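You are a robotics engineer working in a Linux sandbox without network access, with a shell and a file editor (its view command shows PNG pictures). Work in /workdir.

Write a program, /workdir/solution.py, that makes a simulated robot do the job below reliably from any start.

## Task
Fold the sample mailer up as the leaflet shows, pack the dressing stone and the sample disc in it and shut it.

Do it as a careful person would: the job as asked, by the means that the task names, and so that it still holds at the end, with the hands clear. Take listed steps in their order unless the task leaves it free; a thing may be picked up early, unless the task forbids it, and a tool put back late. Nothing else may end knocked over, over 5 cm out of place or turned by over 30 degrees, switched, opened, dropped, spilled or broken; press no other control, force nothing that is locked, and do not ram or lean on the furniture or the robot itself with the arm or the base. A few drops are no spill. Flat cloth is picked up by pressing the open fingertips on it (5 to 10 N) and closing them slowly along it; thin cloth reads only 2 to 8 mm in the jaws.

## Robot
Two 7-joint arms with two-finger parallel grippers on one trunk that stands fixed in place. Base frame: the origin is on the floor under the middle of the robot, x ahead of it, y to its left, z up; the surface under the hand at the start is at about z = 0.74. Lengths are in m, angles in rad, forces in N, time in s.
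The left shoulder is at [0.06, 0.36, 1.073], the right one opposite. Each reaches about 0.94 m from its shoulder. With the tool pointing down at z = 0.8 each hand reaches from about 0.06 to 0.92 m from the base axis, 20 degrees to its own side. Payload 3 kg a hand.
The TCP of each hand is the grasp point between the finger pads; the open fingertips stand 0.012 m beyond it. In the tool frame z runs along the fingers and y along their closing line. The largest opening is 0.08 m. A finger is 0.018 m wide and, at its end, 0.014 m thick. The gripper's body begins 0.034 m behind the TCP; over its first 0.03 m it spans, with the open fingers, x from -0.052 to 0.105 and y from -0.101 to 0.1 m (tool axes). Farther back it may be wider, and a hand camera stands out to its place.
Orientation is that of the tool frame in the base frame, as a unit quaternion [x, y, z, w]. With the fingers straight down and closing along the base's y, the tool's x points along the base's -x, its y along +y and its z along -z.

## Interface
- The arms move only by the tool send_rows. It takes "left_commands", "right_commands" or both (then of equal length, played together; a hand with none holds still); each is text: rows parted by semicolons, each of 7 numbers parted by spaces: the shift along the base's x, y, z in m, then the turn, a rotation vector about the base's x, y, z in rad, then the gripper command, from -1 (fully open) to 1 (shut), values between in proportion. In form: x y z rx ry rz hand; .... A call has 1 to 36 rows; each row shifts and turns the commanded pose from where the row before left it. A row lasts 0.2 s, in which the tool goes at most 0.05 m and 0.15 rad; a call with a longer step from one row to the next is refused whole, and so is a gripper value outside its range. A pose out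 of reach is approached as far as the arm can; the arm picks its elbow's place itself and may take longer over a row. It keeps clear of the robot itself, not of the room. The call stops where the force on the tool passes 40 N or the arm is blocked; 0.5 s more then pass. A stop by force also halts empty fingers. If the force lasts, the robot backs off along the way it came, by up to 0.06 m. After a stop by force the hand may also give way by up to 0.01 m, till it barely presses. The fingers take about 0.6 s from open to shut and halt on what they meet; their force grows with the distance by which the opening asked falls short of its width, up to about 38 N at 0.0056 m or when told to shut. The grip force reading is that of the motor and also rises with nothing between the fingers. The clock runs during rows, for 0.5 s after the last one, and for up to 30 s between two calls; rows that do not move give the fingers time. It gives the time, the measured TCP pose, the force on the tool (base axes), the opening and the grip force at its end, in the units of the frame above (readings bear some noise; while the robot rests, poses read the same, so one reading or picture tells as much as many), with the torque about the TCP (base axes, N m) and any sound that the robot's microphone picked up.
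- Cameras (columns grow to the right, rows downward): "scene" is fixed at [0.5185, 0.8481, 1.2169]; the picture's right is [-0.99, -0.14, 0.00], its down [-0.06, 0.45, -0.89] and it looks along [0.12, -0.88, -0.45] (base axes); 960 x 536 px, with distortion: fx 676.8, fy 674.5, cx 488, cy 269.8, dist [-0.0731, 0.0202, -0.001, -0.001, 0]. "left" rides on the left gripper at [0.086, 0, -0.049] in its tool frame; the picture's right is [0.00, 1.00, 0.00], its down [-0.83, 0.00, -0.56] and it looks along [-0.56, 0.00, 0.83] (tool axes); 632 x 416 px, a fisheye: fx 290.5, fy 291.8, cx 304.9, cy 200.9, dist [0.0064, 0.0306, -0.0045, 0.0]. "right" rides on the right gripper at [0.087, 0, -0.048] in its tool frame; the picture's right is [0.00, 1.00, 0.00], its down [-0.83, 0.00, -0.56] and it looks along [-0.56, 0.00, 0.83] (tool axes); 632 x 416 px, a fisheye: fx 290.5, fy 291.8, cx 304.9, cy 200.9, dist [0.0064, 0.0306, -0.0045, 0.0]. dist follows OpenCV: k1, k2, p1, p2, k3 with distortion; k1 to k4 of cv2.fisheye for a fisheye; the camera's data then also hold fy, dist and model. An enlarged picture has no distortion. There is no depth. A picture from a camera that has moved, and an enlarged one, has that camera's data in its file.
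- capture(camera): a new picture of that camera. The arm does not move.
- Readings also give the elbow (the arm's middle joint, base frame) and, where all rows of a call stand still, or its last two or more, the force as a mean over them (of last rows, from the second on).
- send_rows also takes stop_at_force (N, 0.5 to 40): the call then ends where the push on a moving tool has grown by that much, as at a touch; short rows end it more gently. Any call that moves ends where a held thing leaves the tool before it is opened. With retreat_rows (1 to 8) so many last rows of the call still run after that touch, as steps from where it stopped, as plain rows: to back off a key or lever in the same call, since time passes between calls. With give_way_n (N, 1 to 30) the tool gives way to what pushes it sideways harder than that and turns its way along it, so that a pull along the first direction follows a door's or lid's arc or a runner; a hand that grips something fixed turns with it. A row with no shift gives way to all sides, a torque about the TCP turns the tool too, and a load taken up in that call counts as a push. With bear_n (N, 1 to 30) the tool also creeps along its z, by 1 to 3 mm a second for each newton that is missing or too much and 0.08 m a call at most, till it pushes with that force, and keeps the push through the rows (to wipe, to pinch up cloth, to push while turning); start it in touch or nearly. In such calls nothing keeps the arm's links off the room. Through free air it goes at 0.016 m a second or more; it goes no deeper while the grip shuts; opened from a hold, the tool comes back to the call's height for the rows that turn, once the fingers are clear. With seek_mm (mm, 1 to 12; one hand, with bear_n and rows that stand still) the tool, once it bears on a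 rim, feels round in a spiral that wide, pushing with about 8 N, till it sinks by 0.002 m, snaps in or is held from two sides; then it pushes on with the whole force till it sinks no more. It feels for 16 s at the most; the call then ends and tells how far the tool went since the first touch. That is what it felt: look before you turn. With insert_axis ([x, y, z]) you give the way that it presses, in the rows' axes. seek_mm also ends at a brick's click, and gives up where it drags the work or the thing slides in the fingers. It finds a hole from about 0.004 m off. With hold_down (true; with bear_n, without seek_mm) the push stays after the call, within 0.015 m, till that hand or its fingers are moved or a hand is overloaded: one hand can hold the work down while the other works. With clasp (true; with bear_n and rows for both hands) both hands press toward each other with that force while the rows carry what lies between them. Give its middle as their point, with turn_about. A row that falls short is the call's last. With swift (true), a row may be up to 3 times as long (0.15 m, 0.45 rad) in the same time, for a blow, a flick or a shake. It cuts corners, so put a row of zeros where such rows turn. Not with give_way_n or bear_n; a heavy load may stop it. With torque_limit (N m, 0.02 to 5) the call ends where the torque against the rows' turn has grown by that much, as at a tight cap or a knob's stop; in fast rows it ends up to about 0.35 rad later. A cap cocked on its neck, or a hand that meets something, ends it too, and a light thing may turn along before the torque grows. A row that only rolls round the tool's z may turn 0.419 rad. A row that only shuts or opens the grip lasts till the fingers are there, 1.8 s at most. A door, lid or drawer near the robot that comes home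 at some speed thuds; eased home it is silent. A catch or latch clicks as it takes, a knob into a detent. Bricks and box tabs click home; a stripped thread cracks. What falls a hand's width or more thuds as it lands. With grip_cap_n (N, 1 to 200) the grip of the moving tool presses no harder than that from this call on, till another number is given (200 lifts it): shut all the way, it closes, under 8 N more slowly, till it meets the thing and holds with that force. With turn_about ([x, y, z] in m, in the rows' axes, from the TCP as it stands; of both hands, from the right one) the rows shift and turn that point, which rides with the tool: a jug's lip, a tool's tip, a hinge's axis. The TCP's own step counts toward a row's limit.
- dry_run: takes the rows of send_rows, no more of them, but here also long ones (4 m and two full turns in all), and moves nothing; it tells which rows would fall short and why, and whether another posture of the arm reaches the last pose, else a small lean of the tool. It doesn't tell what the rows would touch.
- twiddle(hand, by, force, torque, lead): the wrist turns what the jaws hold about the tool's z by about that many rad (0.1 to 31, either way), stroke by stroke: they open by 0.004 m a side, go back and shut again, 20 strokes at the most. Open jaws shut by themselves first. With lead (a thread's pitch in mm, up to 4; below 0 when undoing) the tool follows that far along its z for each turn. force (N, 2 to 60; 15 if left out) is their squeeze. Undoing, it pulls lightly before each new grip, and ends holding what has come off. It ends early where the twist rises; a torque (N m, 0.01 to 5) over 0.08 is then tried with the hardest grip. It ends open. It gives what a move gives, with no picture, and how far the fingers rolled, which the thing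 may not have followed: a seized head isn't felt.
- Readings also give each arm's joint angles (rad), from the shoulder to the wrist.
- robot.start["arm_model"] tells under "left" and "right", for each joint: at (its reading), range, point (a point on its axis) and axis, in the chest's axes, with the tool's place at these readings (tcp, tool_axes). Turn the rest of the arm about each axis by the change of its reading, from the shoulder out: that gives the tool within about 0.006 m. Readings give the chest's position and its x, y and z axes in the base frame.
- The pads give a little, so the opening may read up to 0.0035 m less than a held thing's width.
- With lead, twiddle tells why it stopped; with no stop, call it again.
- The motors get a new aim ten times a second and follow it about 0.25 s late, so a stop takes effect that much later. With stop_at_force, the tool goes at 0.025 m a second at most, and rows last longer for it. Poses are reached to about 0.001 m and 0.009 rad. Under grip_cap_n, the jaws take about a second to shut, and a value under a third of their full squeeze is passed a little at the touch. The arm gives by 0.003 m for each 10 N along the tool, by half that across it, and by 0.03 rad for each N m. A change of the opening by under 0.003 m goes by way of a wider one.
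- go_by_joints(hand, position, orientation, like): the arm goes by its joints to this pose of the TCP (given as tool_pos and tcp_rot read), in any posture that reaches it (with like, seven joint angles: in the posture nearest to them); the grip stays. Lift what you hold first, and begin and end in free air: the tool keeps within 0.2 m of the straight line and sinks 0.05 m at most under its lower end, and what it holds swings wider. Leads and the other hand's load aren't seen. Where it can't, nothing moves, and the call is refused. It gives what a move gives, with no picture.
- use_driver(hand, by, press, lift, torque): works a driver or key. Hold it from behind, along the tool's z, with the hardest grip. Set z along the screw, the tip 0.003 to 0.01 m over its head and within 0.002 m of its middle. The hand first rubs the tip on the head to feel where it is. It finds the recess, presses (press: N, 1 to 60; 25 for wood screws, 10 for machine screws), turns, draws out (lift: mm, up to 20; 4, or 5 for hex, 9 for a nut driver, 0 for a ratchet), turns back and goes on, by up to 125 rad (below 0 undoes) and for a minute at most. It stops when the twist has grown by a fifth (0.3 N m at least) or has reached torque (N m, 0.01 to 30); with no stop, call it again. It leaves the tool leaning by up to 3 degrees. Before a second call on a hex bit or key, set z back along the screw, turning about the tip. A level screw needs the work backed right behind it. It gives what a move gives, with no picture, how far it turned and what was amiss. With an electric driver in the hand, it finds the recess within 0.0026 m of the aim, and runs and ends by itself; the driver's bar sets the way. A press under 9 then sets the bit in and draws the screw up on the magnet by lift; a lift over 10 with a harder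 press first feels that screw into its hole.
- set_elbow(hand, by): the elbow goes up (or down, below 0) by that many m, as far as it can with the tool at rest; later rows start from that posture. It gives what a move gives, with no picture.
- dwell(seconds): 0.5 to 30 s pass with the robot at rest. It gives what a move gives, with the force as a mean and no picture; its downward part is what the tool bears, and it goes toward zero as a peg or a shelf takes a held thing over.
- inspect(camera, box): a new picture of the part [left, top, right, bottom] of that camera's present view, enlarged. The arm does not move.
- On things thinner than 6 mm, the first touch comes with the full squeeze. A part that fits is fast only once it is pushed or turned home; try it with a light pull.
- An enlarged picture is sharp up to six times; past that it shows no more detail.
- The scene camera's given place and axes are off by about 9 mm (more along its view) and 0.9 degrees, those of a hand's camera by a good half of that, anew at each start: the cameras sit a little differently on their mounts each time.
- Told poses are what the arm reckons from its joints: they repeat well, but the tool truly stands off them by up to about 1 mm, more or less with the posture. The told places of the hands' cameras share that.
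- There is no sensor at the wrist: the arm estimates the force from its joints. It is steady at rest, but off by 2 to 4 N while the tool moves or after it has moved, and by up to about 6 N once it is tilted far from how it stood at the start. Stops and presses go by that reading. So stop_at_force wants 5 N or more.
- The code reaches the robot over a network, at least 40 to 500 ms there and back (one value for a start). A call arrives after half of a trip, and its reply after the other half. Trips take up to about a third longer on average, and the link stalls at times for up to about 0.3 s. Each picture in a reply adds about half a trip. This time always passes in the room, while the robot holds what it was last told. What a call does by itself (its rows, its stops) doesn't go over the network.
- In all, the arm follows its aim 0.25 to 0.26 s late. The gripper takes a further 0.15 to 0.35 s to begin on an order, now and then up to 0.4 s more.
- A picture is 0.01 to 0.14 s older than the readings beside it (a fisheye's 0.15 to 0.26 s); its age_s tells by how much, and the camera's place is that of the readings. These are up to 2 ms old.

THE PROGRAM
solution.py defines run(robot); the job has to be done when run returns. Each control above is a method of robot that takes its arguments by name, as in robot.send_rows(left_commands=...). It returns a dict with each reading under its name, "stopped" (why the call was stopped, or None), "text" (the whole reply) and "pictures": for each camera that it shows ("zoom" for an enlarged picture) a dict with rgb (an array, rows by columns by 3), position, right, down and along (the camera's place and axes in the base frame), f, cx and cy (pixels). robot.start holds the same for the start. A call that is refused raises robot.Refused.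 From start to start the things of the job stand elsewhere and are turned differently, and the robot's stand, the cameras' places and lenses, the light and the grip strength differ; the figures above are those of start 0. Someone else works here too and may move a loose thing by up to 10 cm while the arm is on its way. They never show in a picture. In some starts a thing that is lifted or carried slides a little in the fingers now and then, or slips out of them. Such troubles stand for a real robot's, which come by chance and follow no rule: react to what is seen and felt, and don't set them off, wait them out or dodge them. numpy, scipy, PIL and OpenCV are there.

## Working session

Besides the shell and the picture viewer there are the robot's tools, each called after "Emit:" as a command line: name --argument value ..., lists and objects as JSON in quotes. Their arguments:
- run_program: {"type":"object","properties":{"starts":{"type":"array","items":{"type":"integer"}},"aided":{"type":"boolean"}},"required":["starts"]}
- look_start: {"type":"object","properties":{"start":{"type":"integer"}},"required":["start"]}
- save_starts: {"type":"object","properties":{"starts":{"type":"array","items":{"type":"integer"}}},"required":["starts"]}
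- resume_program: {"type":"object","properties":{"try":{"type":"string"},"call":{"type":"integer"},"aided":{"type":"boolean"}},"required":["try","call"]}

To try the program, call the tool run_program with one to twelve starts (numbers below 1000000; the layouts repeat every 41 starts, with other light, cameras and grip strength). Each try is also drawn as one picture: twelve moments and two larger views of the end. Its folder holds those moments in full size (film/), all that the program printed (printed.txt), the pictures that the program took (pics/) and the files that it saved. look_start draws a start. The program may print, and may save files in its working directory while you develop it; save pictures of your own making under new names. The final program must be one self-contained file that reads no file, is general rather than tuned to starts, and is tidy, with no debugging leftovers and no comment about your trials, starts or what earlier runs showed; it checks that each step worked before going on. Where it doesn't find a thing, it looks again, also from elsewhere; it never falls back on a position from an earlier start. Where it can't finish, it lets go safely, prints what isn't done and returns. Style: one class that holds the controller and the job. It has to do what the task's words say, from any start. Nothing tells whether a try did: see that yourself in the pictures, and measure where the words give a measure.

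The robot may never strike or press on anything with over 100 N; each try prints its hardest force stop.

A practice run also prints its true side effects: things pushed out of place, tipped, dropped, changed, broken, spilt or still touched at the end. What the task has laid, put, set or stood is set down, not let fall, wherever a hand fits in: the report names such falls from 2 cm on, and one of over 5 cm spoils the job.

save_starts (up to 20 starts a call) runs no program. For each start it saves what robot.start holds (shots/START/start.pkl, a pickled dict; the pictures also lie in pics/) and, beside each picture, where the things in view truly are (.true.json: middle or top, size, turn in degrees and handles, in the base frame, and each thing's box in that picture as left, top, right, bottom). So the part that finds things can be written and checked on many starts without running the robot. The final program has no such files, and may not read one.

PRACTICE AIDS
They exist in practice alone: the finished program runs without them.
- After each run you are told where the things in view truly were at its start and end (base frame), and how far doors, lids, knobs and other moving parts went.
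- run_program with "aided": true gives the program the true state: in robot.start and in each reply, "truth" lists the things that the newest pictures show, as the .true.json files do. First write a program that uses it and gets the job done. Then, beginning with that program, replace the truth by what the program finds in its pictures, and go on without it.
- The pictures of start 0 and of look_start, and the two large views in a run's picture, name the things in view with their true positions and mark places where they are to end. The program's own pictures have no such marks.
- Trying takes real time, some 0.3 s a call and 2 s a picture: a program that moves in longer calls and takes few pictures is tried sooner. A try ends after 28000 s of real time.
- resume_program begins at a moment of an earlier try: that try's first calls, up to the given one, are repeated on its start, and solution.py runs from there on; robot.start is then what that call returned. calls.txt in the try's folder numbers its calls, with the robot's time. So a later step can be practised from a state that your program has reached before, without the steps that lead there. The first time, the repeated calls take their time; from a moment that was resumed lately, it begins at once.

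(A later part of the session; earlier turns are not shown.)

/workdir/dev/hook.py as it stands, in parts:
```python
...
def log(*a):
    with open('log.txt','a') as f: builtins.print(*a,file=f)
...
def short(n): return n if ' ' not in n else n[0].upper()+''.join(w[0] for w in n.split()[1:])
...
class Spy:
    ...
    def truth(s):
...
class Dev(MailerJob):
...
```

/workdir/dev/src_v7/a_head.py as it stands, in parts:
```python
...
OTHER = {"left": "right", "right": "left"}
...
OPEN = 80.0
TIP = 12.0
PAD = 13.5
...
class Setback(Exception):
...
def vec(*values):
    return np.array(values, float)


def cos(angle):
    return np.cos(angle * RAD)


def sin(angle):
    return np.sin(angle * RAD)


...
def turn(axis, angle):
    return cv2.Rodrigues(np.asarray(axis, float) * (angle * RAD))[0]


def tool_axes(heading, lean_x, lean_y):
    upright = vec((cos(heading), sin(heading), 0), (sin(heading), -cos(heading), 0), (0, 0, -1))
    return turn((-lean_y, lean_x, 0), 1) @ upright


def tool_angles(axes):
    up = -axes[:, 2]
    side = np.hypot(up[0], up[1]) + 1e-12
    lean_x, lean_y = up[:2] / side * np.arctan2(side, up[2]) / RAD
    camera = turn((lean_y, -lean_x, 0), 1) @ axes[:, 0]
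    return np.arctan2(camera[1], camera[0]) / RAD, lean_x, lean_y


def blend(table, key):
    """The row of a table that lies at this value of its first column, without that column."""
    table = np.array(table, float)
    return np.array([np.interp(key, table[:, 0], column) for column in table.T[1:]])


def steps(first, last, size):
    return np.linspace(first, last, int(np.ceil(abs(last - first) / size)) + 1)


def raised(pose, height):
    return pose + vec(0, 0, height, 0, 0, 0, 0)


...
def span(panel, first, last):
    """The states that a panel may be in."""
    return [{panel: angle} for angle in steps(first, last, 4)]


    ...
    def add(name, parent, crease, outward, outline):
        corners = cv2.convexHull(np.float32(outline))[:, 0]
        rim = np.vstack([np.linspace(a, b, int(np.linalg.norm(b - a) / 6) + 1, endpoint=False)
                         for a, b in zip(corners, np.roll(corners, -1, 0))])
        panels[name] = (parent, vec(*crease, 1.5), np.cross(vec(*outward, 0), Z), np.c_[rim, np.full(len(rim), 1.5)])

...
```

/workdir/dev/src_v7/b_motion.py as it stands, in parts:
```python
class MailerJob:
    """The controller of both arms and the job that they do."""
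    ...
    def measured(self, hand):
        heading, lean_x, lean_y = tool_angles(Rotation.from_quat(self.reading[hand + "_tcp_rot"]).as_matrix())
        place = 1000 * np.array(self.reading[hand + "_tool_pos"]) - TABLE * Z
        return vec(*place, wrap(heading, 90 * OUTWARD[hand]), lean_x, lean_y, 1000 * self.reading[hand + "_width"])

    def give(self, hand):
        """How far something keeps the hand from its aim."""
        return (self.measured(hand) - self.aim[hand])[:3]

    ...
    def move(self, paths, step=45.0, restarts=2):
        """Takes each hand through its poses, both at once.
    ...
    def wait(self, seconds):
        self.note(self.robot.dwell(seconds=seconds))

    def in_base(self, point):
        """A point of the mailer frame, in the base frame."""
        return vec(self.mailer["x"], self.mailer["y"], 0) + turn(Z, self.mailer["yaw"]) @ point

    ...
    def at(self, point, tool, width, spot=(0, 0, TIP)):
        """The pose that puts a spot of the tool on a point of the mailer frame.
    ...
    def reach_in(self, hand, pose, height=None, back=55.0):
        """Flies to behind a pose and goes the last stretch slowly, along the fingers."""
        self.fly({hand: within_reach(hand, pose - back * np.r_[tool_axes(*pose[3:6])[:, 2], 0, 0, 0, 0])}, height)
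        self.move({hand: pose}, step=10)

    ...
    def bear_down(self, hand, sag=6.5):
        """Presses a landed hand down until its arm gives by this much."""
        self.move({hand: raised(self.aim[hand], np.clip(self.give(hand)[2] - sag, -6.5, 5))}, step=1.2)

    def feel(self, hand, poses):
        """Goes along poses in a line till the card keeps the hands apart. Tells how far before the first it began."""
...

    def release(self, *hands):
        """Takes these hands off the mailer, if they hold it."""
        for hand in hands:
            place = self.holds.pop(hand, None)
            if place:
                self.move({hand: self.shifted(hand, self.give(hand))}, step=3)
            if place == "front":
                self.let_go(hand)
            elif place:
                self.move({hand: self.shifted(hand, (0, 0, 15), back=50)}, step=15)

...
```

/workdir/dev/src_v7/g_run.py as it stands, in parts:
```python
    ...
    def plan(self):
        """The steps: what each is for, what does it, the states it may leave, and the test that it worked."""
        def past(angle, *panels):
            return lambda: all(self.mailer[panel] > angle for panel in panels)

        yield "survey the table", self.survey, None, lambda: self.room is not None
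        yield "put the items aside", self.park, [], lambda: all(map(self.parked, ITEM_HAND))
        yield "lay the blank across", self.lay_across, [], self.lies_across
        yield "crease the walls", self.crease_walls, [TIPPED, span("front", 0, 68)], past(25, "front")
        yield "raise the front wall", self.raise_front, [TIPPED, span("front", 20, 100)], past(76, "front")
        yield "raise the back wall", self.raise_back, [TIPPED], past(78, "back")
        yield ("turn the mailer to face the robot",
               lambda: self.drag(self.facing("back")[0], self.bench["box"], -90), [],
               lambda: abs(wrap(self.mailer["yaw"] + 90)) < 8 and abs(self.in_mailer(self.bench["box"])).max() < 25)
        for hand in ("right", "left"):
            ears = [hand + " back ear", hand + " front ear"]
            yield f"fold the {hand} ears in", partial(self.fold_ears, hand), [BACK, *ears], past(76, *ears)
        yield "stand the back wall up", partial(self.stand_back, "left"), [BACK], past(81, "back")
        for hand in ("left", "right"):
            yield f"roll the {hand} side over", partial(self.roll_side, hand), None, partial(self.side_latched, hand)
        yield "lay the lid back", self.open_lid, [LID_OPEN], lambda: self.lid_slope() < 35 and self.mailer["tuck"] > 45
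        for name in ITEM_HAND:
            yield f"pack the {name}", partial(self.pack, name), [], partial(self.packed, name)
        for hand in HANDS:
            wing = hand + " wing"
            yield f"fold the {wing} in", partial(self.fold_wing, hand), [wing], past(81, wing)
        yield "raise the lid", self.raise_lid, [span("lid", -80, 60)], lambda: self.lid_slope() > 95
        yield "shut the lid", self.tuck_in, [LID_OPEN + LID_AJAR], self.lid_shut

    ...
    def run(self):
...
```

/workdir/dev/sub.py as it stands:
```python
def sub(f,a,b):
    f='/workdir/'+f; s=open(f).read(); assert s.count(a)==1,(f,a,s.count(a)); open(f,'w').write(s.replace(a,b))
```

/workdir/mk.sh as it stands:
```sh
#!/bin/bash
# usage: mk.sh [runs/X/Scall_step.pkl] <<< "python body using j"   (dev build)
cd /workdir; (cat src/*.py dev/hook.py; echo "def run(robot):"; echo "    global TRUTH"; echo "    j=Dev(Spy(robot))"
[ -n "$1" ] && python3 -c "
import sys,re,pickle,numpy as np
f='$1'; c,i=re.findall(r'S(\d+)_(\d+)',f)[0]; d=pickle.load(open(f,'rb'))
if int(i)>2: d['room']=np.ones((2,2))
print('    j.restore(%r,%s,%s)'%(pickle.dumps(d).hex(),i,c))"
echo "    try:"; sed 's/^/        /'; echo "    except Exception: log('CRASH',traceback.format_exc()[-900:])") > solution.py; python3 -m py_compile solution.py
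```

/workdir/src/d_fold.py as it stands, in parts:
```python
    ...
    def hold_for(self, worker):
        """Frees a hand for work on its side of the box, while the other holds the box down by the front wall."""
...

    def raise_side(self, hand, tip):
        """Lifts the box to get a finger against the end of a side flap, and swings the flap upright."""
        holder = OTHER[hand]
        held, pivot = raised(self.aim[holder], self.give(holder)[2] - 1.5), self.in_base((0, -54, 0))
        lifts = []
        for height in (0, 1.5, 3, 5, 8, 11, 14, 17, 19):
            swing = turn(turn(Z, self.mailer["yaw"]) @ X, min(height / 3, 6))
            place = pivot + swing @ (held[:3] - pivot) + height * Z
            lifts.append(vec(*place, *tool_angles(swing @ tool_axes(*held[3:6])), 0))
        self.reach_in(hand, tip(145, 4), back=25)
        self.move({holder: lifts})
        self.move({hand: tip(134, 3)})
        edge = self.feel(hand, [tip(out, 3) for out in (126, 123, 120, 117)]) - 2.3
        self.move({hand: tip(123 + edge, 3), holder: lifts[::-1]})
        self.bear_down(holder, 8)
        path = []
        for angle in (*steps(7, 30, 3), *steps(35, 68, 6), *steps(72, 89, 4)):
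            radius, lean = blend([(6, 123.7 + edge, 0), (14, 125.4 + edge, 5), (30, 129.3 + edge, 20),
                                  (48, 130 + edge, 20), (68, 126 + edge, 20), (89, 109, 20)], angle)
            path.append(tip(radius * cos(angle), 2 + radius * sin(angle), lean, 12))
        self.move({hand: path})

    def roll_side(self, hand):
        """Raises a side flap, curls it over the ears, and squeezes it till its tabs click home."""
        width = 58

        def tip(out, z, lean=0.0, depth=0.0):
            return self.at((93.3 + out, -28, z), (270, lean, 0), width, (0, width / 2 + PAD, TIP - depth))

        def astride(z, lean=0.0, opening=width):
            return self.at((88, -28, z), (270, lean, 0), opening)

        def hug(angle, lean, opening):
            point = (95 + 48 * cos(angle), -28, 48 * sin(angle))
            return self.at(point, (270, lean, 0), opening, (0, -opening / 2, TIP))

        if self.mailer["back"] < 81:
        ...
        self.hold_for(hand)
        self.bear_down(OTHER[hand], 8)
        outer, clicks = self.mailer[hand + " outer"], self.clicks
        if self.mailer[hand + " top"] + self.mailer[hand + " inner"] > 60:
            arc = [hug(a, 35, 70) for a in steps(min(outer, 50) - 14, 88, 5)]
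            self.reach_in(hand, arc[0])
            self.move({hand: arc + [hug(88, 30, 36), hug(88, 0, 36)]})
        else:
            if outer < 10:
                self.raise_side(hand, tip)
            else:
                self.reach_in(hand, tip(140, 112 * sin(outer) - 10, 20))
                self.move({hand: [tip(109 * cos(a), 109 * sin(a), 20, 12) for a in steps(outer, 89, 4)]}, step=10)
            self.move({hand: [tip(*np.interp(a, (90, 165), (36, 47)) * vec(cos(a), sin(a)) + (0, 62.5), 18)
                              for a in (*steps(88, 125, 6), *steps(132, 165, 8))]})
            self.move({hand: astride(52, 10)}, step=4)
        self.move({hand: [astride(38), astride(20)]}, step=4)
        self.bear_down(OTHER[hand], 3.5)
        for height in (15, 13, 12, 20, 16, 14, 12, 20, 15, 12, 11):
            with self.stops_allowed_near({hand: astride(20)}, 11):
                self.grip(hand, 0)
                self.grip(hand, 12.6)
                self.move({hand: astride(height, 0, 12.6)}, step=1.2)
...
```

```bash
cd /workdir && ./mk.sh <<'E'
j.wait(0.5)
t=j.robot.truth()
log({short(k):round(v,1) for k,v in t.items()})
log('meas',j.measured('left'),j.measured('right'), j.reading['left_ft_force'], j.reading['right_ft_force'])
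log(j.robot.start['text'][-400:])
j.robot.capture(camera='left'); j.robot.capture(camera='right')
E
```

```text
(no output)
```

Emit:
resume_program --try "078_start193" --call 242 --aided true

```text
start 193: the program ran to its end; ended at 523 s after 3 calls; force stops 0; side effects: sample box front is still touched; sample box right inner is still touched; picture: runs/080_start193/film.png
truly, at the start (base frame, m): sample mailer middle [0.655, -0.153, 0.741], turned 128.0 degrees; dressing stone middle [0.824, -0.355, 0.748], turned -138.0 degrees; sample mailer inside top [0.652, -0.155, 0.743], turned 128.0 degrees; sample disc middle [0.666, 0.231, 0.748], turned -96.0 degrees; sample mailer right front ear middle [0.651, -0.012, 0.741], turned to -0.0 degrees (shut 90.0, open 0.0); sample mailer right inner wall middle [0.538, -0.002, 0.741], turned to 0.0 degrees (shut 90.0, open 0.0); sample mailer right wall top middle [0.558, -0.028, 0.741], turned to 0.0 degrees (shut 90.0, open 0.0); sample mailer right outer wall middle [0.579, -0.055, 0.741], turned to -0.0 degrees (shut 90.0, open 0.0); sample mailer front wall middle [0.721, -0.101, 0.741], turned to 0.0 degrees (shut 90.0, open 0.0); sample mailer right back ear middle [0.52, -0.114, 0.741], turned to 0.0 degrees (shut 90.0, open 0.0)
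truly, at the end (base frame, m): sample mailer middle [0.569, 0.001, 0.742], turned -89.0 degrees; dressing stone middle [0.676, -0.46, 0.748], turned -138.0 degrees; sample mailer inside top [0.573, 0.001, 0.743], turned -89.0 degrees; sample disc middle [0.665, 0.459, 0.748], turned -96.0 degrees; sample mailer right inner wall middle [0.571, -0.11, 0.818], turned to 14.9 degrees (shut 90.0, open 0.0); sample mailer right wall top middle [0.571, -0.13, 0.792], turned to 64.2 degrees (shut 90.0, open 0.0); sample mailer front wall middle [0.515, 0.0, 0.772], turned to 90.3 degrees (shut 90.0, open 0.0); sample mailer left wall top middle [0.567, 0.091, 0.803], turned to 82.3 degrees (shut 90.0, open 0.0); sample mailer left inner wall middle [0.567, 0.087, 0.774], turned to 97.0 degrees (shut 90.0, open 0.0); sample mailer left outer wall middle [0.567, 0.094, 0.772], turned to 89.6 degrees (shut 90.0, open 0.0); sample mailer right outer wall middle [0.571, -0.112, 0.765], turned to 49.9 degrees (shut 90.0, open 0.0); sample mailer right front ear middle [0.54, -0.089, 0.771], turned to 92.7 degrees (shut 90.0, open 0.0); sample mailer left back ear middle [0.6, 0.091, 0.773], turned to 89.6 degrees (shut 90.0, open 0.0); sample mailer right lid wing middle [0.633, -0.102, 0.855], turned to 0.1 degrees (shut 90.0, open 0.0); sample mailer back wall middle [0.625, 0.002, 0.772], turned to 85.5 degrees (shut 90.0, open 0.0); sample mailer left lid wing middle [0.628, 0.106, 0.855], turned to 1.3 degrees (shut 90.0, open 0.0)
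truly, parts that move: sample mailer right front ear turns from 90 (shut) to 0 (open) degrees: -0 at the start, -0 to 92.7 on the way, 92.7 at the end; sample mailer right inner wall turns from 90 (shut) to 0 (open) degrees: 0 at the start, 0 to 14.9 on the way, 14.9 at the end; sample mailer right wall top turns from 90 (shut) to 0 (open) degrees: 0 at the start, 0 to 64.2 on the way, 64.2 at the end; sample mailer right outer wall turns from 90 (shut) to 0 (open) degrees: -0 at the start, -0 to 50.1 on the way, 49.9 at the end; sample mailer front wall turns from 90 (shut) to 0 (open) degrees: 0 at the start, 0 to 90.6 on the way, 90.3 at the end; sample mailer right back ear turns from 90 (shut) to 0 (open) degrees: 0 at the start, 0 to 91.5 on the way, 91.5 at the end; sample mailer left wall top turns from 90 (shut) to 0 (open) degrees: 82.3 at the start, 82.3 to 82.3 on the way, 82.3 at the end; sample mailer left outer wall turns from 90 (shut) to 0 (open) degrees: 89.6 at the start, 89.6 to 89.6 on the way, 89.6 at the end
```

Emit:
resume_program --try "078_start193" --call 245 --aided true

```text
start 193: the program ran to its end; ended at 529 s after 3 calls; force stops 1, the hardest at 43 N; side effects: sample box front is still touched; sample box right inner is still touched; picture: runs/081_start193/film.png
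truly, at the start (base frame, m): sample mailer middle [0.655, -0.153, 0.741], turned 128.0 degrees; dressing stone middle [0.824, -0.355, 0.748], turned -138.0 degrees; sample mailer inside top [0.652, -0.155, 0.743], turned 128.0 degrees; sample disc middle [0.666, 0.231, 0.748], turned -96.0 degrees; sample mailer right front ear middle [0.651, -0.012, 0.741], turned to -0.0 degrees (shut 90.0, open 0.0); sample mailer right inner wall middle [0.538, -0.002, 0.741], turned to 0.0 degrees (shut 90.0, open 0.0); sample mailer right wall top middle [0.558, -0.028, 0.741], turned to 0.0 degrees (shut 90.0, open 0.0); sample mailer right outer wall middle [0.579, -0.055, 0.741], turned to -0.0 degrees (shut 90.0, open 0.0); sample mailer front wall middle [0.721, -0.101, 0.741], turned to 0.0 degrees (shut 90.0, open 0.0); sample mailer right back ear middle [0.52, -0.114, 0.741], turned to 0.0 degrees (shut 90.0, open 0.0)
truly, at the end (base frame, m): sample mailer middle [0.57, 0.0, 0.741], turned -89.0 degrees; dressing stone middle [0.676, -0.46, 0.748], turned -138.0 degrees; sample disc middle [0.665, 0.459, 0.748], turned -96.0 degrees; sample mailer right inner wall middle [0.572, -0.07, 0.796], turned to 74.7 degrees (shut 90.0, open 0.0); sample mailer right front ear middle [0.542, -0.09, 0.771], turned to 92.7 degrees (shut 90.0, open 0.0); sample mailer right wall top middle [0.572, -0.1, 0.805], turned to 44.8 degrees (shut 90.0, open 0.0); sample mailer right outer wall middle [0.572, -0.098, 0.772], turned to 82.1 degrees (shut 90.0, open 0.0); sample mailer front wall middle [0.516, -0.001, 0.772], turned to 89.5 degrees (shut 90.0, open 0.0); sample mailer left wall top middle [0.569, 0.09, 0.803], turned to 82.3 degrees (shut 90.0, open 0.0); sample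 mailer left inner wall middle [0.569, 0.086, 0.773], turned to 97.0 degrees (shut 90.0, open 0.0); sample mailer left outer wall middle [0.569, 0.093, 0.772], turned to 89.6 degrees (shut 90.0, open 0.0); sample mailer right lid wing middle [0.624, -0.104, 0.855], turned to -1.5 degrees (shut 90.0, open 0.0); sample mailer back wall middle [0.624, 0.001, 0.772], turned to 91.1 degrees (shut 90.0, open 0.0); sample mailer lid middle [0.622, 0.0, 0.855], turned to 0.4 degrees (shut 90.0, open 0.0); sample mailer left lid wing middle [0.619, 0.105, 0.855], turned to 1.3 degrees (shut 90.0, open 0.0)
truly, parts that move: sample mailer right front ear turns from 90 (shut) to 0 (open) degrees: -0 at the start, -0 to 92.7 on the way, 92.7 at the end; sample mailer right inner wall turns from 90 (shut) to 0 (open) degrees: 0 at the start, 0 to 74.7 on the way, 74.7 at the end; sample mailer right wall top turns from 90 (shut) to 0 (open) degrees: 0 at the start, 0 to 86.2 on the way, 44.8 at the end; sample mailer right outer wall turns from 90 (shut) to 0 (open) degrees: -0 at the start, -0 to 82.8 on the way, 82.1 at the end; sample mailer front wall turns from 90 (shut) to 0 (open) degrees: 0 at the start, 0 to 90.6 on the way, 89.5 at the end; sample mailer right back ear turns from 90 (shut) to 0 (open) degrees: 0 at the start, 0 to 115.8 on the way, 113.3 at the end; sample mailer left wall top turns from 90 (shut) to 0 (open) degrees: 82.3 at the start, 82.3 to 82.3 on the way, 82.3 at the end; sample mailer left outer wall turns from 90 (shut) to 0 (open) degrees: 89.6 at the start, 89.6 to 89.6 on the way, 89.6 at the end
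```

```bash
cd /workdir && head -3 runs/08[01]_start193/log.txt | cut -c1-400
```

```text
==> runs/080_start193/log.txt <==
{'Ri': 14.9, 'Rt': 64.2, 'front': 90.3, 'Lt': 82.3, 'Lo': 89.6, 'Ro': 49.9, 'Rfe': 92.7, 'Rbe': 91.5, 'back': 85.5, 'Lw': 1.3, 'lid': 0.9, 'floor': 0, 'x': np.float64(568.8), 'y': np.float64(0.7), 'yaw': np.float64(-88.9)}
meas [513.6  54.8  52.5  91.   -1.   42.1   2.9] [ 541.9 -138.    97.6 -178.8    0.6  -20.2   58. ] [-2.8, 2.3, 17.3] [0.4, -0.6, 0.9]
-0.003]

==> runs/081_start193/log.txt <==
{'Rfe': 92.7, 'Ri': 74.7, 'Rt': 44.8, 'Ro': 82.1, 'front': 89.5, 'Lt': 82.3, 'Rbe': 113.3, 'Lo': 89.6, 'back': 91.1, 'lid': 0.4, 'Lw': 1.3, 'floor': 0, 'x': np.float64(570.3), 'y': np.float64(-0.4), 'yaw': np.float64(-89.0)}
meas [514.6  53.6  52.5  90.9  -1.1  42.    2.9] [ 542.9  -81.6   60.7 -177.9   -0.4   -2.5   60.5] [1.5, -2.7, 2.5] [-0.2, 3.1, 4.5]
7, -0.2991, 1.309]
```

```bash
cd /workdir && cat src/c_look.py && sed -n 1,140p src/a_head.py && grep -n "feel(" src/*.py
```

```text
    # ------------------------------------------------------------------ looking

    def pictures(self, hands):
        self.wait(0.5)
        views = []
        for hand in hands:
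            picture = self.robot.capture(camera=hand)["pictures"][hand]
            views.append(read_picture(picture, self.mounts[hand], self.table_warmth.get(hand)))
            self.table_warmth[hand] = views[-1]["table"]
            for holder in self.holds:
                allow_for_hand(views[-1], self.measured(holder))
        return views

    def view_from(self, targets, bearing, elevation, distance):
        """Pictures by these hands, each from its own side, of their target points."""
        poses = {}
        for hand, target in targets.items():
            side = vec(cos(bearing), OUTWARD[hand] * sin(bearing), 0)
            tool = (OUTWARD[hand] * bearing, *(62 - elevation) * side[:2])
            camera = target + distance * (cos(elevation) * side + sin(elevation) * Z)
            poses[hand] = within_reach(hand, vec(*(camera - tool_axes(*tool) @ (86, 0, -49)), *tool, OPEN))
        self.fly(poses)
        for hand in poses:
            if np.abs(self.measured(hand) - self.aim[hand])[:6].max() > 3:
                self.aim[hand] = np.r_[self.measured(hand)[:6], OPEN]
        return self.pictures(targets)

    def overview(self, hands, x, y, elevation):
        return self.view_from({hand: vec(x, y * OUTWARD[hand], 0) for hand in hands},
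                              180, elevation, 400 / sin(elevation))

    def survey(self):
        """Finds the blank, learns from it how the hand cameras sit on their mounts, and maps the table."""
        for mount in self.mounts.values():
            mount[:] = 0
        wide = self.overview(HANDS, 490, 230, 86) + self.overview(HANDS, 770, 200, 58)
        self.mailer = find_mailer(wide, self.mailer)
        middle = dict.fromkeys(HANDS, self.in_base((0, 60, 0)))
        close = self.view_from(middle, 125, 52, 420) + self.view_from(middle, 70, 52, 340)
        self.mailer, agreeing = refine(wide + close, self.mailer, {"x": 10, "y": 10, "yaw": 3},
                                       list(self.mounts.values()), (14, 8, 4, 3))
        if min(agreeing[4:]) < 80 or sum(agreeing[:2]) < 0.3 * sum(agreeing[4:]):
            raise Setback("the blank was not seen in one place from all sides")
        self.room = table_room(wide, self.mailer)
        clear = self.room[:, np.abs(MAP[0, :, 1]) < 250] > 0
        near = MAP[np.argmax(clear[:, 35:-35].all(1)), 0, 0]
        far = MAP[np.flatnonzero(clear.mean(1) > 0.95).max(initial=0), 0, 0]
        self.bench = {"flat": vec(max(min(580, far - 260), near + 205), 0),
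                      "box": vec(max(min(560, far - 280), near + 95), 0)}
        for name in ITEM_HAND:
            self.spot(name, wide)
        return True

    def look(self, *choices):
        """Measures the mailer anew with the free hands. For the choices, see fit_mailer."""
        free = dict.fromkeys([hand for hand in HANDS if hand not in self.holds], self.in_base((0, 25, 45)))
        for bearings, distance in (((125, 80), 390), ((140, 100), 470)):
            views = [view for bearing in bearings[:3 - len(free)]
                     for view in self.view_from(free, bearing, 48, distance)]
            mailer = fit_mailer(views, self.mailer, choices)
            if misfit(views, mailer) > 0.05:
                other = fit_mailer(views, find_mailer(views, self.mailer), choices)
                mailer = max(mailer, other, key=lambda state: overlap(views, state))
            if misfit(views, mailer) < 0.1:
                self.mailer = mailer
                return
        raise Setback("the mailer was not found in the pictures")

    def spot(self, name, views, around=None, reach=80, base=0.0):
        """Looks for an item on the whole table or near a place, and notes where it is."""
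        low, high = (MAP[0, 0], MAP[-1, -1]) if around is None else (around[:2] - reach - 60, around[:2] + reach + 60)
        turns = vec(*range(-9, 9)) if name == "stone" else vec(0)
        matches = [match_item(view, name, low, high, 2, base + ITEM_HEIGHT, 10 * turns) for view in views]
        _, x, y, yaw = max(matches)
        score, *place = match_item(views[matches.index(max(matches))], name, (x - 68, y - 68), (x + 68, y + 68),
                                   1, base + ITEM_HEIGHT, yaw + turns)
        if score > 0.55:
            self.items[name] = vec(*place)
        return score > 0.55

    def search(self, name):
        """Looks for an item from one place after another."""
        for x, y, elevation in ((520, 320, 82), (680, 280, 70), (520, 520, 82), (540, 180, 82)):
            if self.spot(name, self.overview([ITEM_HAND[name]], x, y, elevation)):
                return
        raise Setback(f"the {name} was not found")

"""Folds the sample mailer, packs the dressing stone and the sample disc, and shuts it.

Lengths are in mm and angles in degrees; heights count from the table.
The mailer frame has its origin under the middle of the floor panel, u along its long side
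and v toward the lid. A hand pose is [x, y, z, heading, lean x, lean y, opening]: the TCP, the
side that the hand camera is on, and how far the wrist leans over toward x and y.
"""
import contextlib
import itertools
import re
from functools import partial

import cv2
import numpy as np
from scipy.optimize import least_squares
from scipy.spatial.transform import Rotation

RAD = np.pi / 180
X, Y, Z = np.eye(3)
TABLE = 740.0
HANDS = ("left", "right")
OUTWARD = {"left": 1, "right": -1}
OTHER = {"left": "right", "right": "left"}
SHOULDER = {"left": np.array((60, 360, 333)), "right": np.array((60, -360, 333))}
ARM_LENGTH = 705.0
ITEM_HAND = {"stone": "right", "disc": "left"}
ITEM_HEIGHT = 17.0
OPEN = 80.0
TIP = 12.0
PAD = 13.5
PAD_CORNERS = np.array([(x, y, z) for x, z in ((-8, 7), (8, 7), (-9, 6), (9, 6), (-9, -11), (9, -11))
                        for y in (-PAD / 2, PAD / 2)])
HAND_PARTS = (((-10, 10), (-25, 25), (-34, 6)), ((-35, 31), (-100, 100), (-100, -34)),
              ((-55, 45), (-45, 45), (-300, -100)), ((30, 110), (-20, 20), (-110, -50)))


class Setback(Exception):
    """A step of the job did not go as planned."""


def vec(*values):
    return np.array(values, float)


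def cos(angle):
    return np.cos(angle * RAD)


def sin(angle):
    return np.sin(angle * RAD)


def wrap(angle, middle=0.0, span=360.0):
    return (angle - middle + span / 2) % span - span / 2 + middle


def turn(axis, angle):
    return cv2.Rodrigues(np.asarray(axis, float) * (angle * RAD))[0]


def tool_axes(heading, lean_x, lean_y):
    upright = vec((cos(heading), sin(heading), 0), (sin(heading), -cos(heading), 0), (0, 0, -1))
    return turn((-lean_y, lean_x, 0), 1) @ upright


def tool_angles(axes):
    up = -axes[:, 2]
    side = np.hypot(up[0], up[1]) + 1e-12
    lean_x, lean_y = up[:2] / side * np.arctan2(side, up[2]) / RAD
    camera = turn((lean_y, -lean_x, 0), 1) @ axes[:, 0]
    return np.arctan2(camera[1], camera[0]) / RAD, lean_x, lean_y


def blend(table, key):
    """The row of a table that lies at this value of its first column, without that column."""
    table = np.array(table, float)
    return np.array([np.interp(key, table[:, 0], column) for column in table.T[1:]])


def steps(first, last, size):
    return np.linspace(first, last, int(np.ceil(abs(last - first) / size)) + 1)


def raised(pose, height):
    return pose + vec(0, 0, height, 0, 0, 0, 0)


def within_reach(hand, pose):
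    """The pose, drawn in toward the hand's shoulder if the arm is too short for it."""
    up = -tool_axes(*pose[3:6])[:, 2]
    flange = pose[:3] + 207 * up - SHOULDER[hand]
    across = flange - up * (flange @ up)
    *wrist, height = flange - 88 * across / np.linalg.norm(across)
    excess = max(1 - np.sqrt(ARM_LENGTH ** 2 - height ** 2) / np.linalg.norm(wrist), 0)
    return pose - excess * vec(*wrist, 0, 0, 0, 0, 0)


def span(panel, first, last):
    """The states that a panel may be in."""
    return [{panel: angle} for angle in steps(first, last, 4)]


def cut_panels():
    """name -> (parent, a point of the crease, the crease's axis, outline) of the flat blank."""
    panels = {}

    def add(name, parent, crease, outward, outline):
        corners = cv2.convexHull(np.float32(outline))[:, 0]
        rim = np.vstack([np.linspace(a, b, int(np.linalg.norm(b - a) / 6) + 1, endpoint=False)
                         for a, b in zip(corners, np.roll(corners, -1, 0))])
        panels[name] = (parent, vec(*crease, 1.5), np.cross(vec(*outward, 0), Z), np.c_[rim, np.full(len(rim), 1.5)])

    def both(half):
        return half + [(-u, v) for u, v in half]

    add("floor", None, (0, 54), (0, -1), both([(93.3, -54), (93.3, 54)]))
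    add("front", "floor", (0, -54), (0, -1), both([(90, -114.4), (90, -54)]))
    add("back", "floor", (0, 54), (0, 1), both([(90, 54), (90, 115)]))
    add("lid", "back", (0, 115), (0, 1), both([(82, 115), (82, 219.6)]))
    add("tuck", "lid", (0, 219.6), (0, 1),
        both([(79.5, 219.6), (79.5, 254), (77, 264), (69.5, 271.5), (59.5, 274)]))
    ear = ((0, 2.5), (49.3, 6.5), (49.3, 43), (24, 57), (0, 58.5))
    wing = ((0, 3.5), (9, 4.5), (19, 9), (28, 16), (38, 26), (46, 36), (53, 47), (53, 82), (3, 99), (0, 99))
    for side, s in (("right ", 1), ("left ", -1)):
        for wall, f in (("front", -1), ("back", 1)):
            add(side + wall + " ear", wall, (s * 90, f * 84.5), (s, 0),
                [(s * (90 + out), f * (54 + up)) for out, up in ear])
        for name, parent, rim in (("outer", "floor", ((93.3, 55), (154.3, 55))),
                                  ("top", side + "outer", ((154.3, 51), (161.1, 51))),
                                  ("inner", side + "top", ((161.1, 51), (219.3, 48)))):
            add(side + name, parent, (s * rim[0][0], 0), (s, 0),
                [(s * u, f * v) for u, v in rim for f in (1, -1)])
        add(side + "wing", "lid", (s * 82, 166.3), (s, 0), [(s * (82 + out), 115 + up) for out, up in wing])
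    return panels


PANELS = cut_panels()
RIM_ENDS = np.cumsum([len(panel[3]) for panel in PANELS.values()])
RIM_OF = dict(zip(PANELS, np.split(np.arange(RIM_ENDS[-1]), RIM_ENDS[:-1])))
RIM_NEXT = np.concatenate([np.roll(indices, -1) for indices in RIM_OF.values()])
src/b_motion.py:204:    def feel(self, hand, poses):
src/d_fold.py:262:        edge = self.feel(hand, [tip(out, 3) for out in (126, 123, 120, 117)]) - 2.3
```

```bash
cd /workdir && python3 - <<'E'
exec(open('dev/sub.py').read())
s=open('src/d_fold.py').read()
a=s.index('    def raise_side('); b=s.index('    def roll_side(')
new='''    def raise_side(self, hand):
        """Lifts the box to get a sloping finger pad under the end of a side flap, and swings the flap upright."""
        def scoop(angle, radius=119):
            point = (93.3 + radius * cos(angle), -28, radius * sin(angle))
            return self.at(point, (270, 40, 0), OPEN, (0, -OPEN / 2, TIP))

        holder = OTHER[hand]
        self.hold_for(hand)
        held, pivot = raised(self.aim[holder], self.give(holder)[2] - 1.5), self.in_base((0, -54, 0))
        lifts = []
        for height in (0, 1.5, 3, 5, 8, 11, 14, 17, 19):
            swing = turn(turn(Z, self.mailer["yaw"]) @ X, min(height / 3, 6))
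            place = pivot + swing @ (held[:3] - pivot) + height * Z
            lifts.append(vec(*place, *tool_angles(swing @ tool_axes(*held[3:6])), 0))
        self.reach_in(hand, scoop(5, 142), back=25)
        self.move({holder: lifts})
        self.move({hand: scoop(5.5)}, step=5)
        self.move({holder: lifts[::-1]})
        self.bear_down(holder, 8)
        self.move({hand: [scoop(a) for a in (*steps(7, 30, 3), *steps(35, 90, 5))]})
        self.wait(2)
        self.move({hand: [scoop(a) for a in steps(84, 30, 8)] + [scoop(25, 150)]})
        self.mailer[hand + " outer"] = 45

'''
s=s[:a]+new+s[b:]
open('src/d_fold.py','w').write(s)
sub('src/d_fold.py','''        """Raises a side flap, curls it over the ears, and squeezes it till its tabs click home."""
        width = 58

        def tip(out, z, lean=0.0, depth=0.0):
            return self.at((93.3 + out, -28, z), (270, lean, 0), width, (0, width / 2 + PAD, TIP - depth))
''','''        """Pushes a raised side flap upright, curls it over the ears, and squeezes it till its tabs click home."""
        width = 58

        def push(angle, radius, lean, hinge=0.0):
            point = (93.3 + radius * cos(angle), -28, hinge + radius * sin(angle))
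            return self.at(point, (270, lean, 0), width, (0, width / 2 + PAD, TIP))
''')
sub('src/d_fold.py','''            if outer < 10:
                self.raise_side(hand, tip)
            else:
                self.reach_in(hand, tip(140, 112 * sin(outer) - 10, 20))
                self.move({hand: [tip(109 * cos(a), 109 * sin(a), 20, 12) for a in steps(outer, 89, 4)]}, step=10)
            self.move({hand: [tip(*np.interp(a, (90, 165), (36, 47)) * vec(cos(a), sin(a)) + (0, 62.5), 18)
''','''            arc = [push(a, *blend([(20, 118, 22), (36, 114, 38), (70, 104, 36), (88, 98.5, 18)], a))
                   for a in steps(max(outer - 14, 20), 88, 4)]
            self.reach_in(hand, arc[0])
            self.move({hand: arc})
            self.move({hand: [push(a, np.interp(a, (90, 165), (36, 47)), 18, 62.5)
''')
s=open('src/b_motion.py').read()
a=s.index('    def feel('); b=s.index('    def release(')
open('src/b_motion.py','w').write(s[:a]+s[b:])
sub('src/g_run.py','''        for hand in ("left", "right"):
            yield f"roll''','''        for hand in ("left", "right"):
            outer = hand + " outer"
            yield f"raise the {hand} side", partial(self.raise_side, hand), [span(outer, 0, 64)], past(25, outer)
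            yield f"roll''')
E
cat > dev/t_side.py <<'E'
j.wait(0.5)
j.mailer.update({'front':90,'back':86,'left front ear':90,'left back ear':90,'right front ear':93,'right back ear':92,'left outer':90,'left top':81,'left inner':98})
j.mailer.update(j.robot.truth()); j.side=1; j.holds['left']='front'; j.latched.add('left'); j.aim['left'][2]-=8; j.aim['left'][6]=0; j.tag='t'
E
cat dev/t_side.py - <<'E' | ./mk.sh
mv=j.move
def slow(paths,step=45.,restarts=2):
    p=np.array(paths.get('right',[]),float).reshape(-1,7)
    if len(paths)==1 and len(p)>7:
        for i in range(0,len(p),3): mv({'right':p[i:i+3]},step,restarts)
    else: mv(paths,step,restarts)
j.move=slow
j.first=12; j.last=13; j.limit=2; j.run()
E
```

```text
(no output)
```

Emit:
resume_program --try "078_start193" --call 234 --aided true

```text
start 193: the program ran to its end; ended at 501 s after 1 calls; force stops 0; side effects: sample box front is still touched; picture: runs/082_start193/film.png
truly, at the start (base frame, m): sample mailer middle [0.655, -0.153, 0.741], turned 128.0 degrees; dressing stone middle [0.824, -0.355, 0.748], turned -138.0 degrees; sample mailer inside top [0.652, -0.155, 0.743], turned 128.0 degrees; sample disc middle [0.666, 0.231, 0.748], turned -96.0 degrees; sample mailer right front ear middle [0.651, -0.012, 0.741], turned to -0.0 degrees (shut 90.0, open 0.0); sample mailer right inner wall middle [0.538, -0.002, 0.741], turned to 0.0 degrees (shut 90.0, open 0.0); sample mailer right wall top middle [0.558, -0.028, 0.741], turned to 0.0 degrees (shut 90.0, open 0.0); sample mailer right outer wall middle [0.579, -0.055, 0.741], turned to -0.0 degrees (shut 90.0, open 0.0); sample mailer front wall middle [0.721, -0.101, 0.741], turned to 0.0 degrees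 (shut 90.0, open 0.0); sample mailer right back ear middle [0.52, -0.114, 0.741], turned to 0.0 degrees (shut 90.0, open 0.0)
truly, at the end (base frame, m): sample mailer middle [0.568, -0.001, 0.742], turned -89.0 degrees; dressing stone middle [0.676, -0.46, 0.748], turned -138.0 degrees; sample mailer inside top [0.572, -0.001, 0.743], turned -89.0 degrees; sample disc middle [0.665, 0.459, 0.748], turned -96.0 degrees; sample mailer left front ear middle [0.537, 0.089, 0.77], turned to 89.5 degrees (shut 90.0, open 0.0); sample mailer front wall middle [0.514, -0.002, 0.772], turned to 90.4 degrees (shut 90.0, open 0.0); sample mailer left wall top middle [0.567, 0.089, 0.803], turned to 82.3 degrees (shut 90.0, open 0.0); sample mailer left inner wall middle [0.567, 0.085, 0.773], turned to 97.0 degrees (shut 90.0, open 0.0); sample mailer left outer wall middle [0.567, 0.092, 0.772], turned to 89.6 degrees (shut 90.0, open 0.0); sample mailer right front ear middle [0.54, -0.09, 0.77], turned to 92.7 degrees (shut 90.0, open 0.0); sample mailer left back ear middle [0.599, 0.09, 0.772], turned to 89.6 degrees (shut 90.0, open 0.0); sample mailer right back ear middle [0.602, -0.09, 0.772], turned to 91.5 degrees (shut 90.0, open 0.0); sample mailer right lid wing middle [0.632, -0.104, 0.855], turned to 0.1 degrees (shut 90.0, open 0.0); sample mailer right outer wall middle [0.57, -0.125, 0.742], turned to 0.2 degrees (shut 90.0, open 0.0); sample mailer back wall middle [0.625, 0.0, 0.772], turned to 85.5 degrees (shut 90.0, open 0.0); sample mailer right wall top middle [0.571, -0.159, 0.742], turned to 0.0 degrees (shut 90.0, open 0.0)
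truly, parts that move: sample mailer right front ear turns from 90 (shut) to 0 (open) degrees: -0 at the start, -23.4 to 159.3 on the way, 92.7 at the end; sample mailer right inner wall turns from 90 (shut) to 0 (open) degrees: 0 at the start, 0 to 0.3 on the way, 0.2 at the end; sample mailer right wall top turns from 90 (shut) to 0 (open) degrees: 0 at the start, -0.3 to 0.1 on the way, 0 at the end; sample mailer right outer wall turns from 90 (shut) to 0 (open) degrees: -0 at the start, -0.7 to 1.3 on the way, 0.2 at the end; sample mailer front wall turns from 90 (shut) to 0 (open) degrees: 0 at the start, -2.3 to 146.6 on the way, 90.4 at the end; sample mailer right back ear turns from 90 (shut) to 0 (open) degrees: 0 at the start, -27.8 to 158.2 on the way, 91.5 at the end; sample mailer lid turns from 90 (shut) to 0 (open) degrees: -0 at the start, -0.1 to 1.2 on the way, 1 at the end; sample mailer back wall turns from 90 (shut) to 0 (open) degrees: -0 at the start, -0 to 148 on the way, 85.5 at the end
```

```bash
cd /workdir && cut -c1-200 runs/082_start193/log.txt | sed -E 's/ +/ /g; s/(act|check)\.//; s/\.slow//; s/ lw=2..//' | grep -v "fly t=[0-9]*$"
```

```text
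STEP 12raiserightside #1
CRASH all last):
 File "solution.py", line 1460, in run
 j.first=12; j.last=13; j.limit=2; j.run()
 ~~~~~^^
 File "solution.py", line 1329, in run
 while plan and self.carry_out(*plan[0][1:]):
 ~~~~~~~~~~~~~~^^^^^^^^^^^^^^
 File "solution.py", line 1319, in carry_out
 self.attempt(action)
 ~~~~~~~~~~~~^^^^^^^^
 File "solution.py", line 1304, in attempt
 return bool(action())
 ~~~~~~^^
 File "solution.py", line 1438, in act
 pickle.dump({k:v for k,v in s.__dict__.items() if k not in('robot','reading','views','first','last')}|{'q':s.robot.q},open(f'S{s.robot.n+s.base}_{i}.pkl','wb'))
 ~~~~~~~~~~~^^^^^^^^^^^^^^^^^^^^^^^^^^^^^^^^^^^^^^^^^^^^^^^^^^^^^^^^^^^^^^^^^^^^^^^^^^^^^^^^^^^^^^^^^^^^^^^^^^^^^^^^^^^^^^^^^^^^^^^^^^^^^^^^^^^^^^^^^^^^^^^^^^^^^
AttributeError: Can't get local object 'run.<locals>'
```

```bash
cd /workdir && cat > dev/t_slow.py <<'E'
def slow(s,paths,step=45.,restarts=2):
    p=np.array(paths.get('right',[]),float).reshape(-1,7)
    if len(paths)==1 and len(p)>7:
        for i in range(0,len(p),3): MailerJob.move(s,{'right':p[i:i+3]},step,restarts)
    else: MailerJob.move(s,paths,step,restarts)
Dev.move=slow
E
cat dev/t_side.py dev/t_slow.py - <<'E' | ./mk.sh
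j.first=12; j.last=13; j.limit=2; j.run()
E
cat > show.sh <<'E'
#!/bin/bash
cut -c1-200 /workdir/runs/$1*/log.txt | sed -E 's/ +/ /g; s/(act|check)\.//; s/\.slow//g; s/ [lr]w=2\..//' | grep -v "fly t=[0-9]*$"
E
chmod +x show.sh
```

```text
(no output)
```

Emit:
resume_program --try "078_start193" --call 234 --aided true

```text
start 193: the program ran to its end; ended at 594 s after 62 calls; force stops 0; side effects: none; picture: runs/083_start193/film.png
truly, at the start (base frame, m): sample mailer middle [0.655, -0.153, 0.741], turned 128.0 degrees; dressing stone middle [0.824, -0.355, 0.748], turned -138.0 degrees; sample mailer inside top [0.652, -0.155, 0.743], turned 128.0 degrees; sample disc middle [0.666, 0.231, 0.748], turned -96.0 degrees; sample mailer right front ear middle [0.651, -0.012, 0.741], turned to -0.0 degrees (shut 90.0, open 0.0); sample mailer right inner wall middle [0.538, -0.002, 0.741], turned to 0.0 degrees (shut 90.0, open 0.0); sample mailer right wall top middle [0.558, -0.028, 0.741], turned to 0.0 degrees (shut 90.0, open 0.0); sample mailer right outer wall middle [0.579, -0.055, 0.741], turned to -0.0 degrees (shut 90.0, open 0.0); sample mailer front wall middle [0.721, -0.101, 0.741], turned to 0.0 degrees (shut 90.0, open 0.0); sample mailer right back ear middle [0.52, -0.114, 0.741], turned to 0.0 degrees (shut 90.0, open 0.0)
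truly, at the end (base frame, m): sample mailer middle [0.568, -0.001, 0.741], turned -89.0 degrees; dressing stone middle [0.676, -0.46, 0.748], turned -138.0 degrees; sample mailer inside top [0.572, 0.0, 0.743], turned -89.0 degrees; sample disc middle [0.665, 0.459, 0.748], turned -96.0 degrees; sample mailer left lid wing middle [0.627, 0.105, 0.855], turned to 1.2 degrees (shut 90.0, open 0.0); sample mailer right lid wing middle [0.632, -0.104, 0.855], turned to 0.1 degrees (shut 90.0, open 0.0); sample mailer right wall top middle [0.57, -0.091, 0.803], turned to 83.2 degrees (shut 90.0, open 0.0); sample mailer left wall top middle [0.566, 0.09, 0.803], turned to 82.3 degrees (shut 90.0, open 0.0); sample mailer right outer wall middle [0.57, -0.094, 0.772], turned to 89.6 degrees (shut 90.0, open 0.0); sample mailer left outer wall middle [0.566, 0.093, 0.772], turned to 89.6 degrees (shut 90.0, open 0.0); sample mailer right inner wall middle [0.57, -0.087, 0.773], turned to 96.1 degrees (shut 90.0, open 0.0); sample mailer left inner wall middle [0.567, 0.086, 0.773], turned to 97.0 degrees (shut 90.0, open 0.0); sample mailer tuck flap middle [0.634, 0.001, 0.934], turned to 0.5 degrees (shut 90.0, open 0.0); sample mailer right back ear middle [0.603, -0.09, 0.772], turned to 89.4 degrees (shut 90.0, open 0.0); sample mailer lid middle [0.63, 0.001, 0.855], turned to 0.7 degrees (shut 90.0, open 0.0); sample mailer front wall middle [0.514, -0.002, 0.772], turned to 89.1 degrees (shut 90.0, open 0.0)
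truly, parts that move: sample mailer right front ear turns from 90 (shut) to 0 (open) degrees: -0 at the start, -0 to 92.7 on the way, 89.5 at the end; sample mailer right inner wall turns from 90 (shut) to 0 (open) degrees: 0 at the start, 0 to 109.8 on the way, 96.1 at the end; sample mailer right wall top turns from 90 (shut) to 0 (open) degrees: 0 at the start, 0 to 97.8 on the way, 83.2 at the end; sample mailer right outer wall turns from 90 (shut) to 0 (open) degrees: -0 at the start, -0 to 90.5 on the way, 89.6 at the end; sample mailer front wall turns from 90 (shut) to 0 (open) degrees: 0 at the start, 0 to 90.4 on the way, 89.1 at the end; sample mailer right back ear turns from 90 (shut) to 0 (open) degrees: 0 at the start, 0 to 91.7 on the way, 89.4 at the end; sample mailer left wall top turns from 90 (shut) to 0 (open) degrees: 82.3 at the start, 82.3 to 82.3 on the way, 82.3 at the end; sample mailer left inner wall turns from 90 (shut) to 0 (open) degrees: 97 at the start, 97 to 97 on the way, 97 at the end
```

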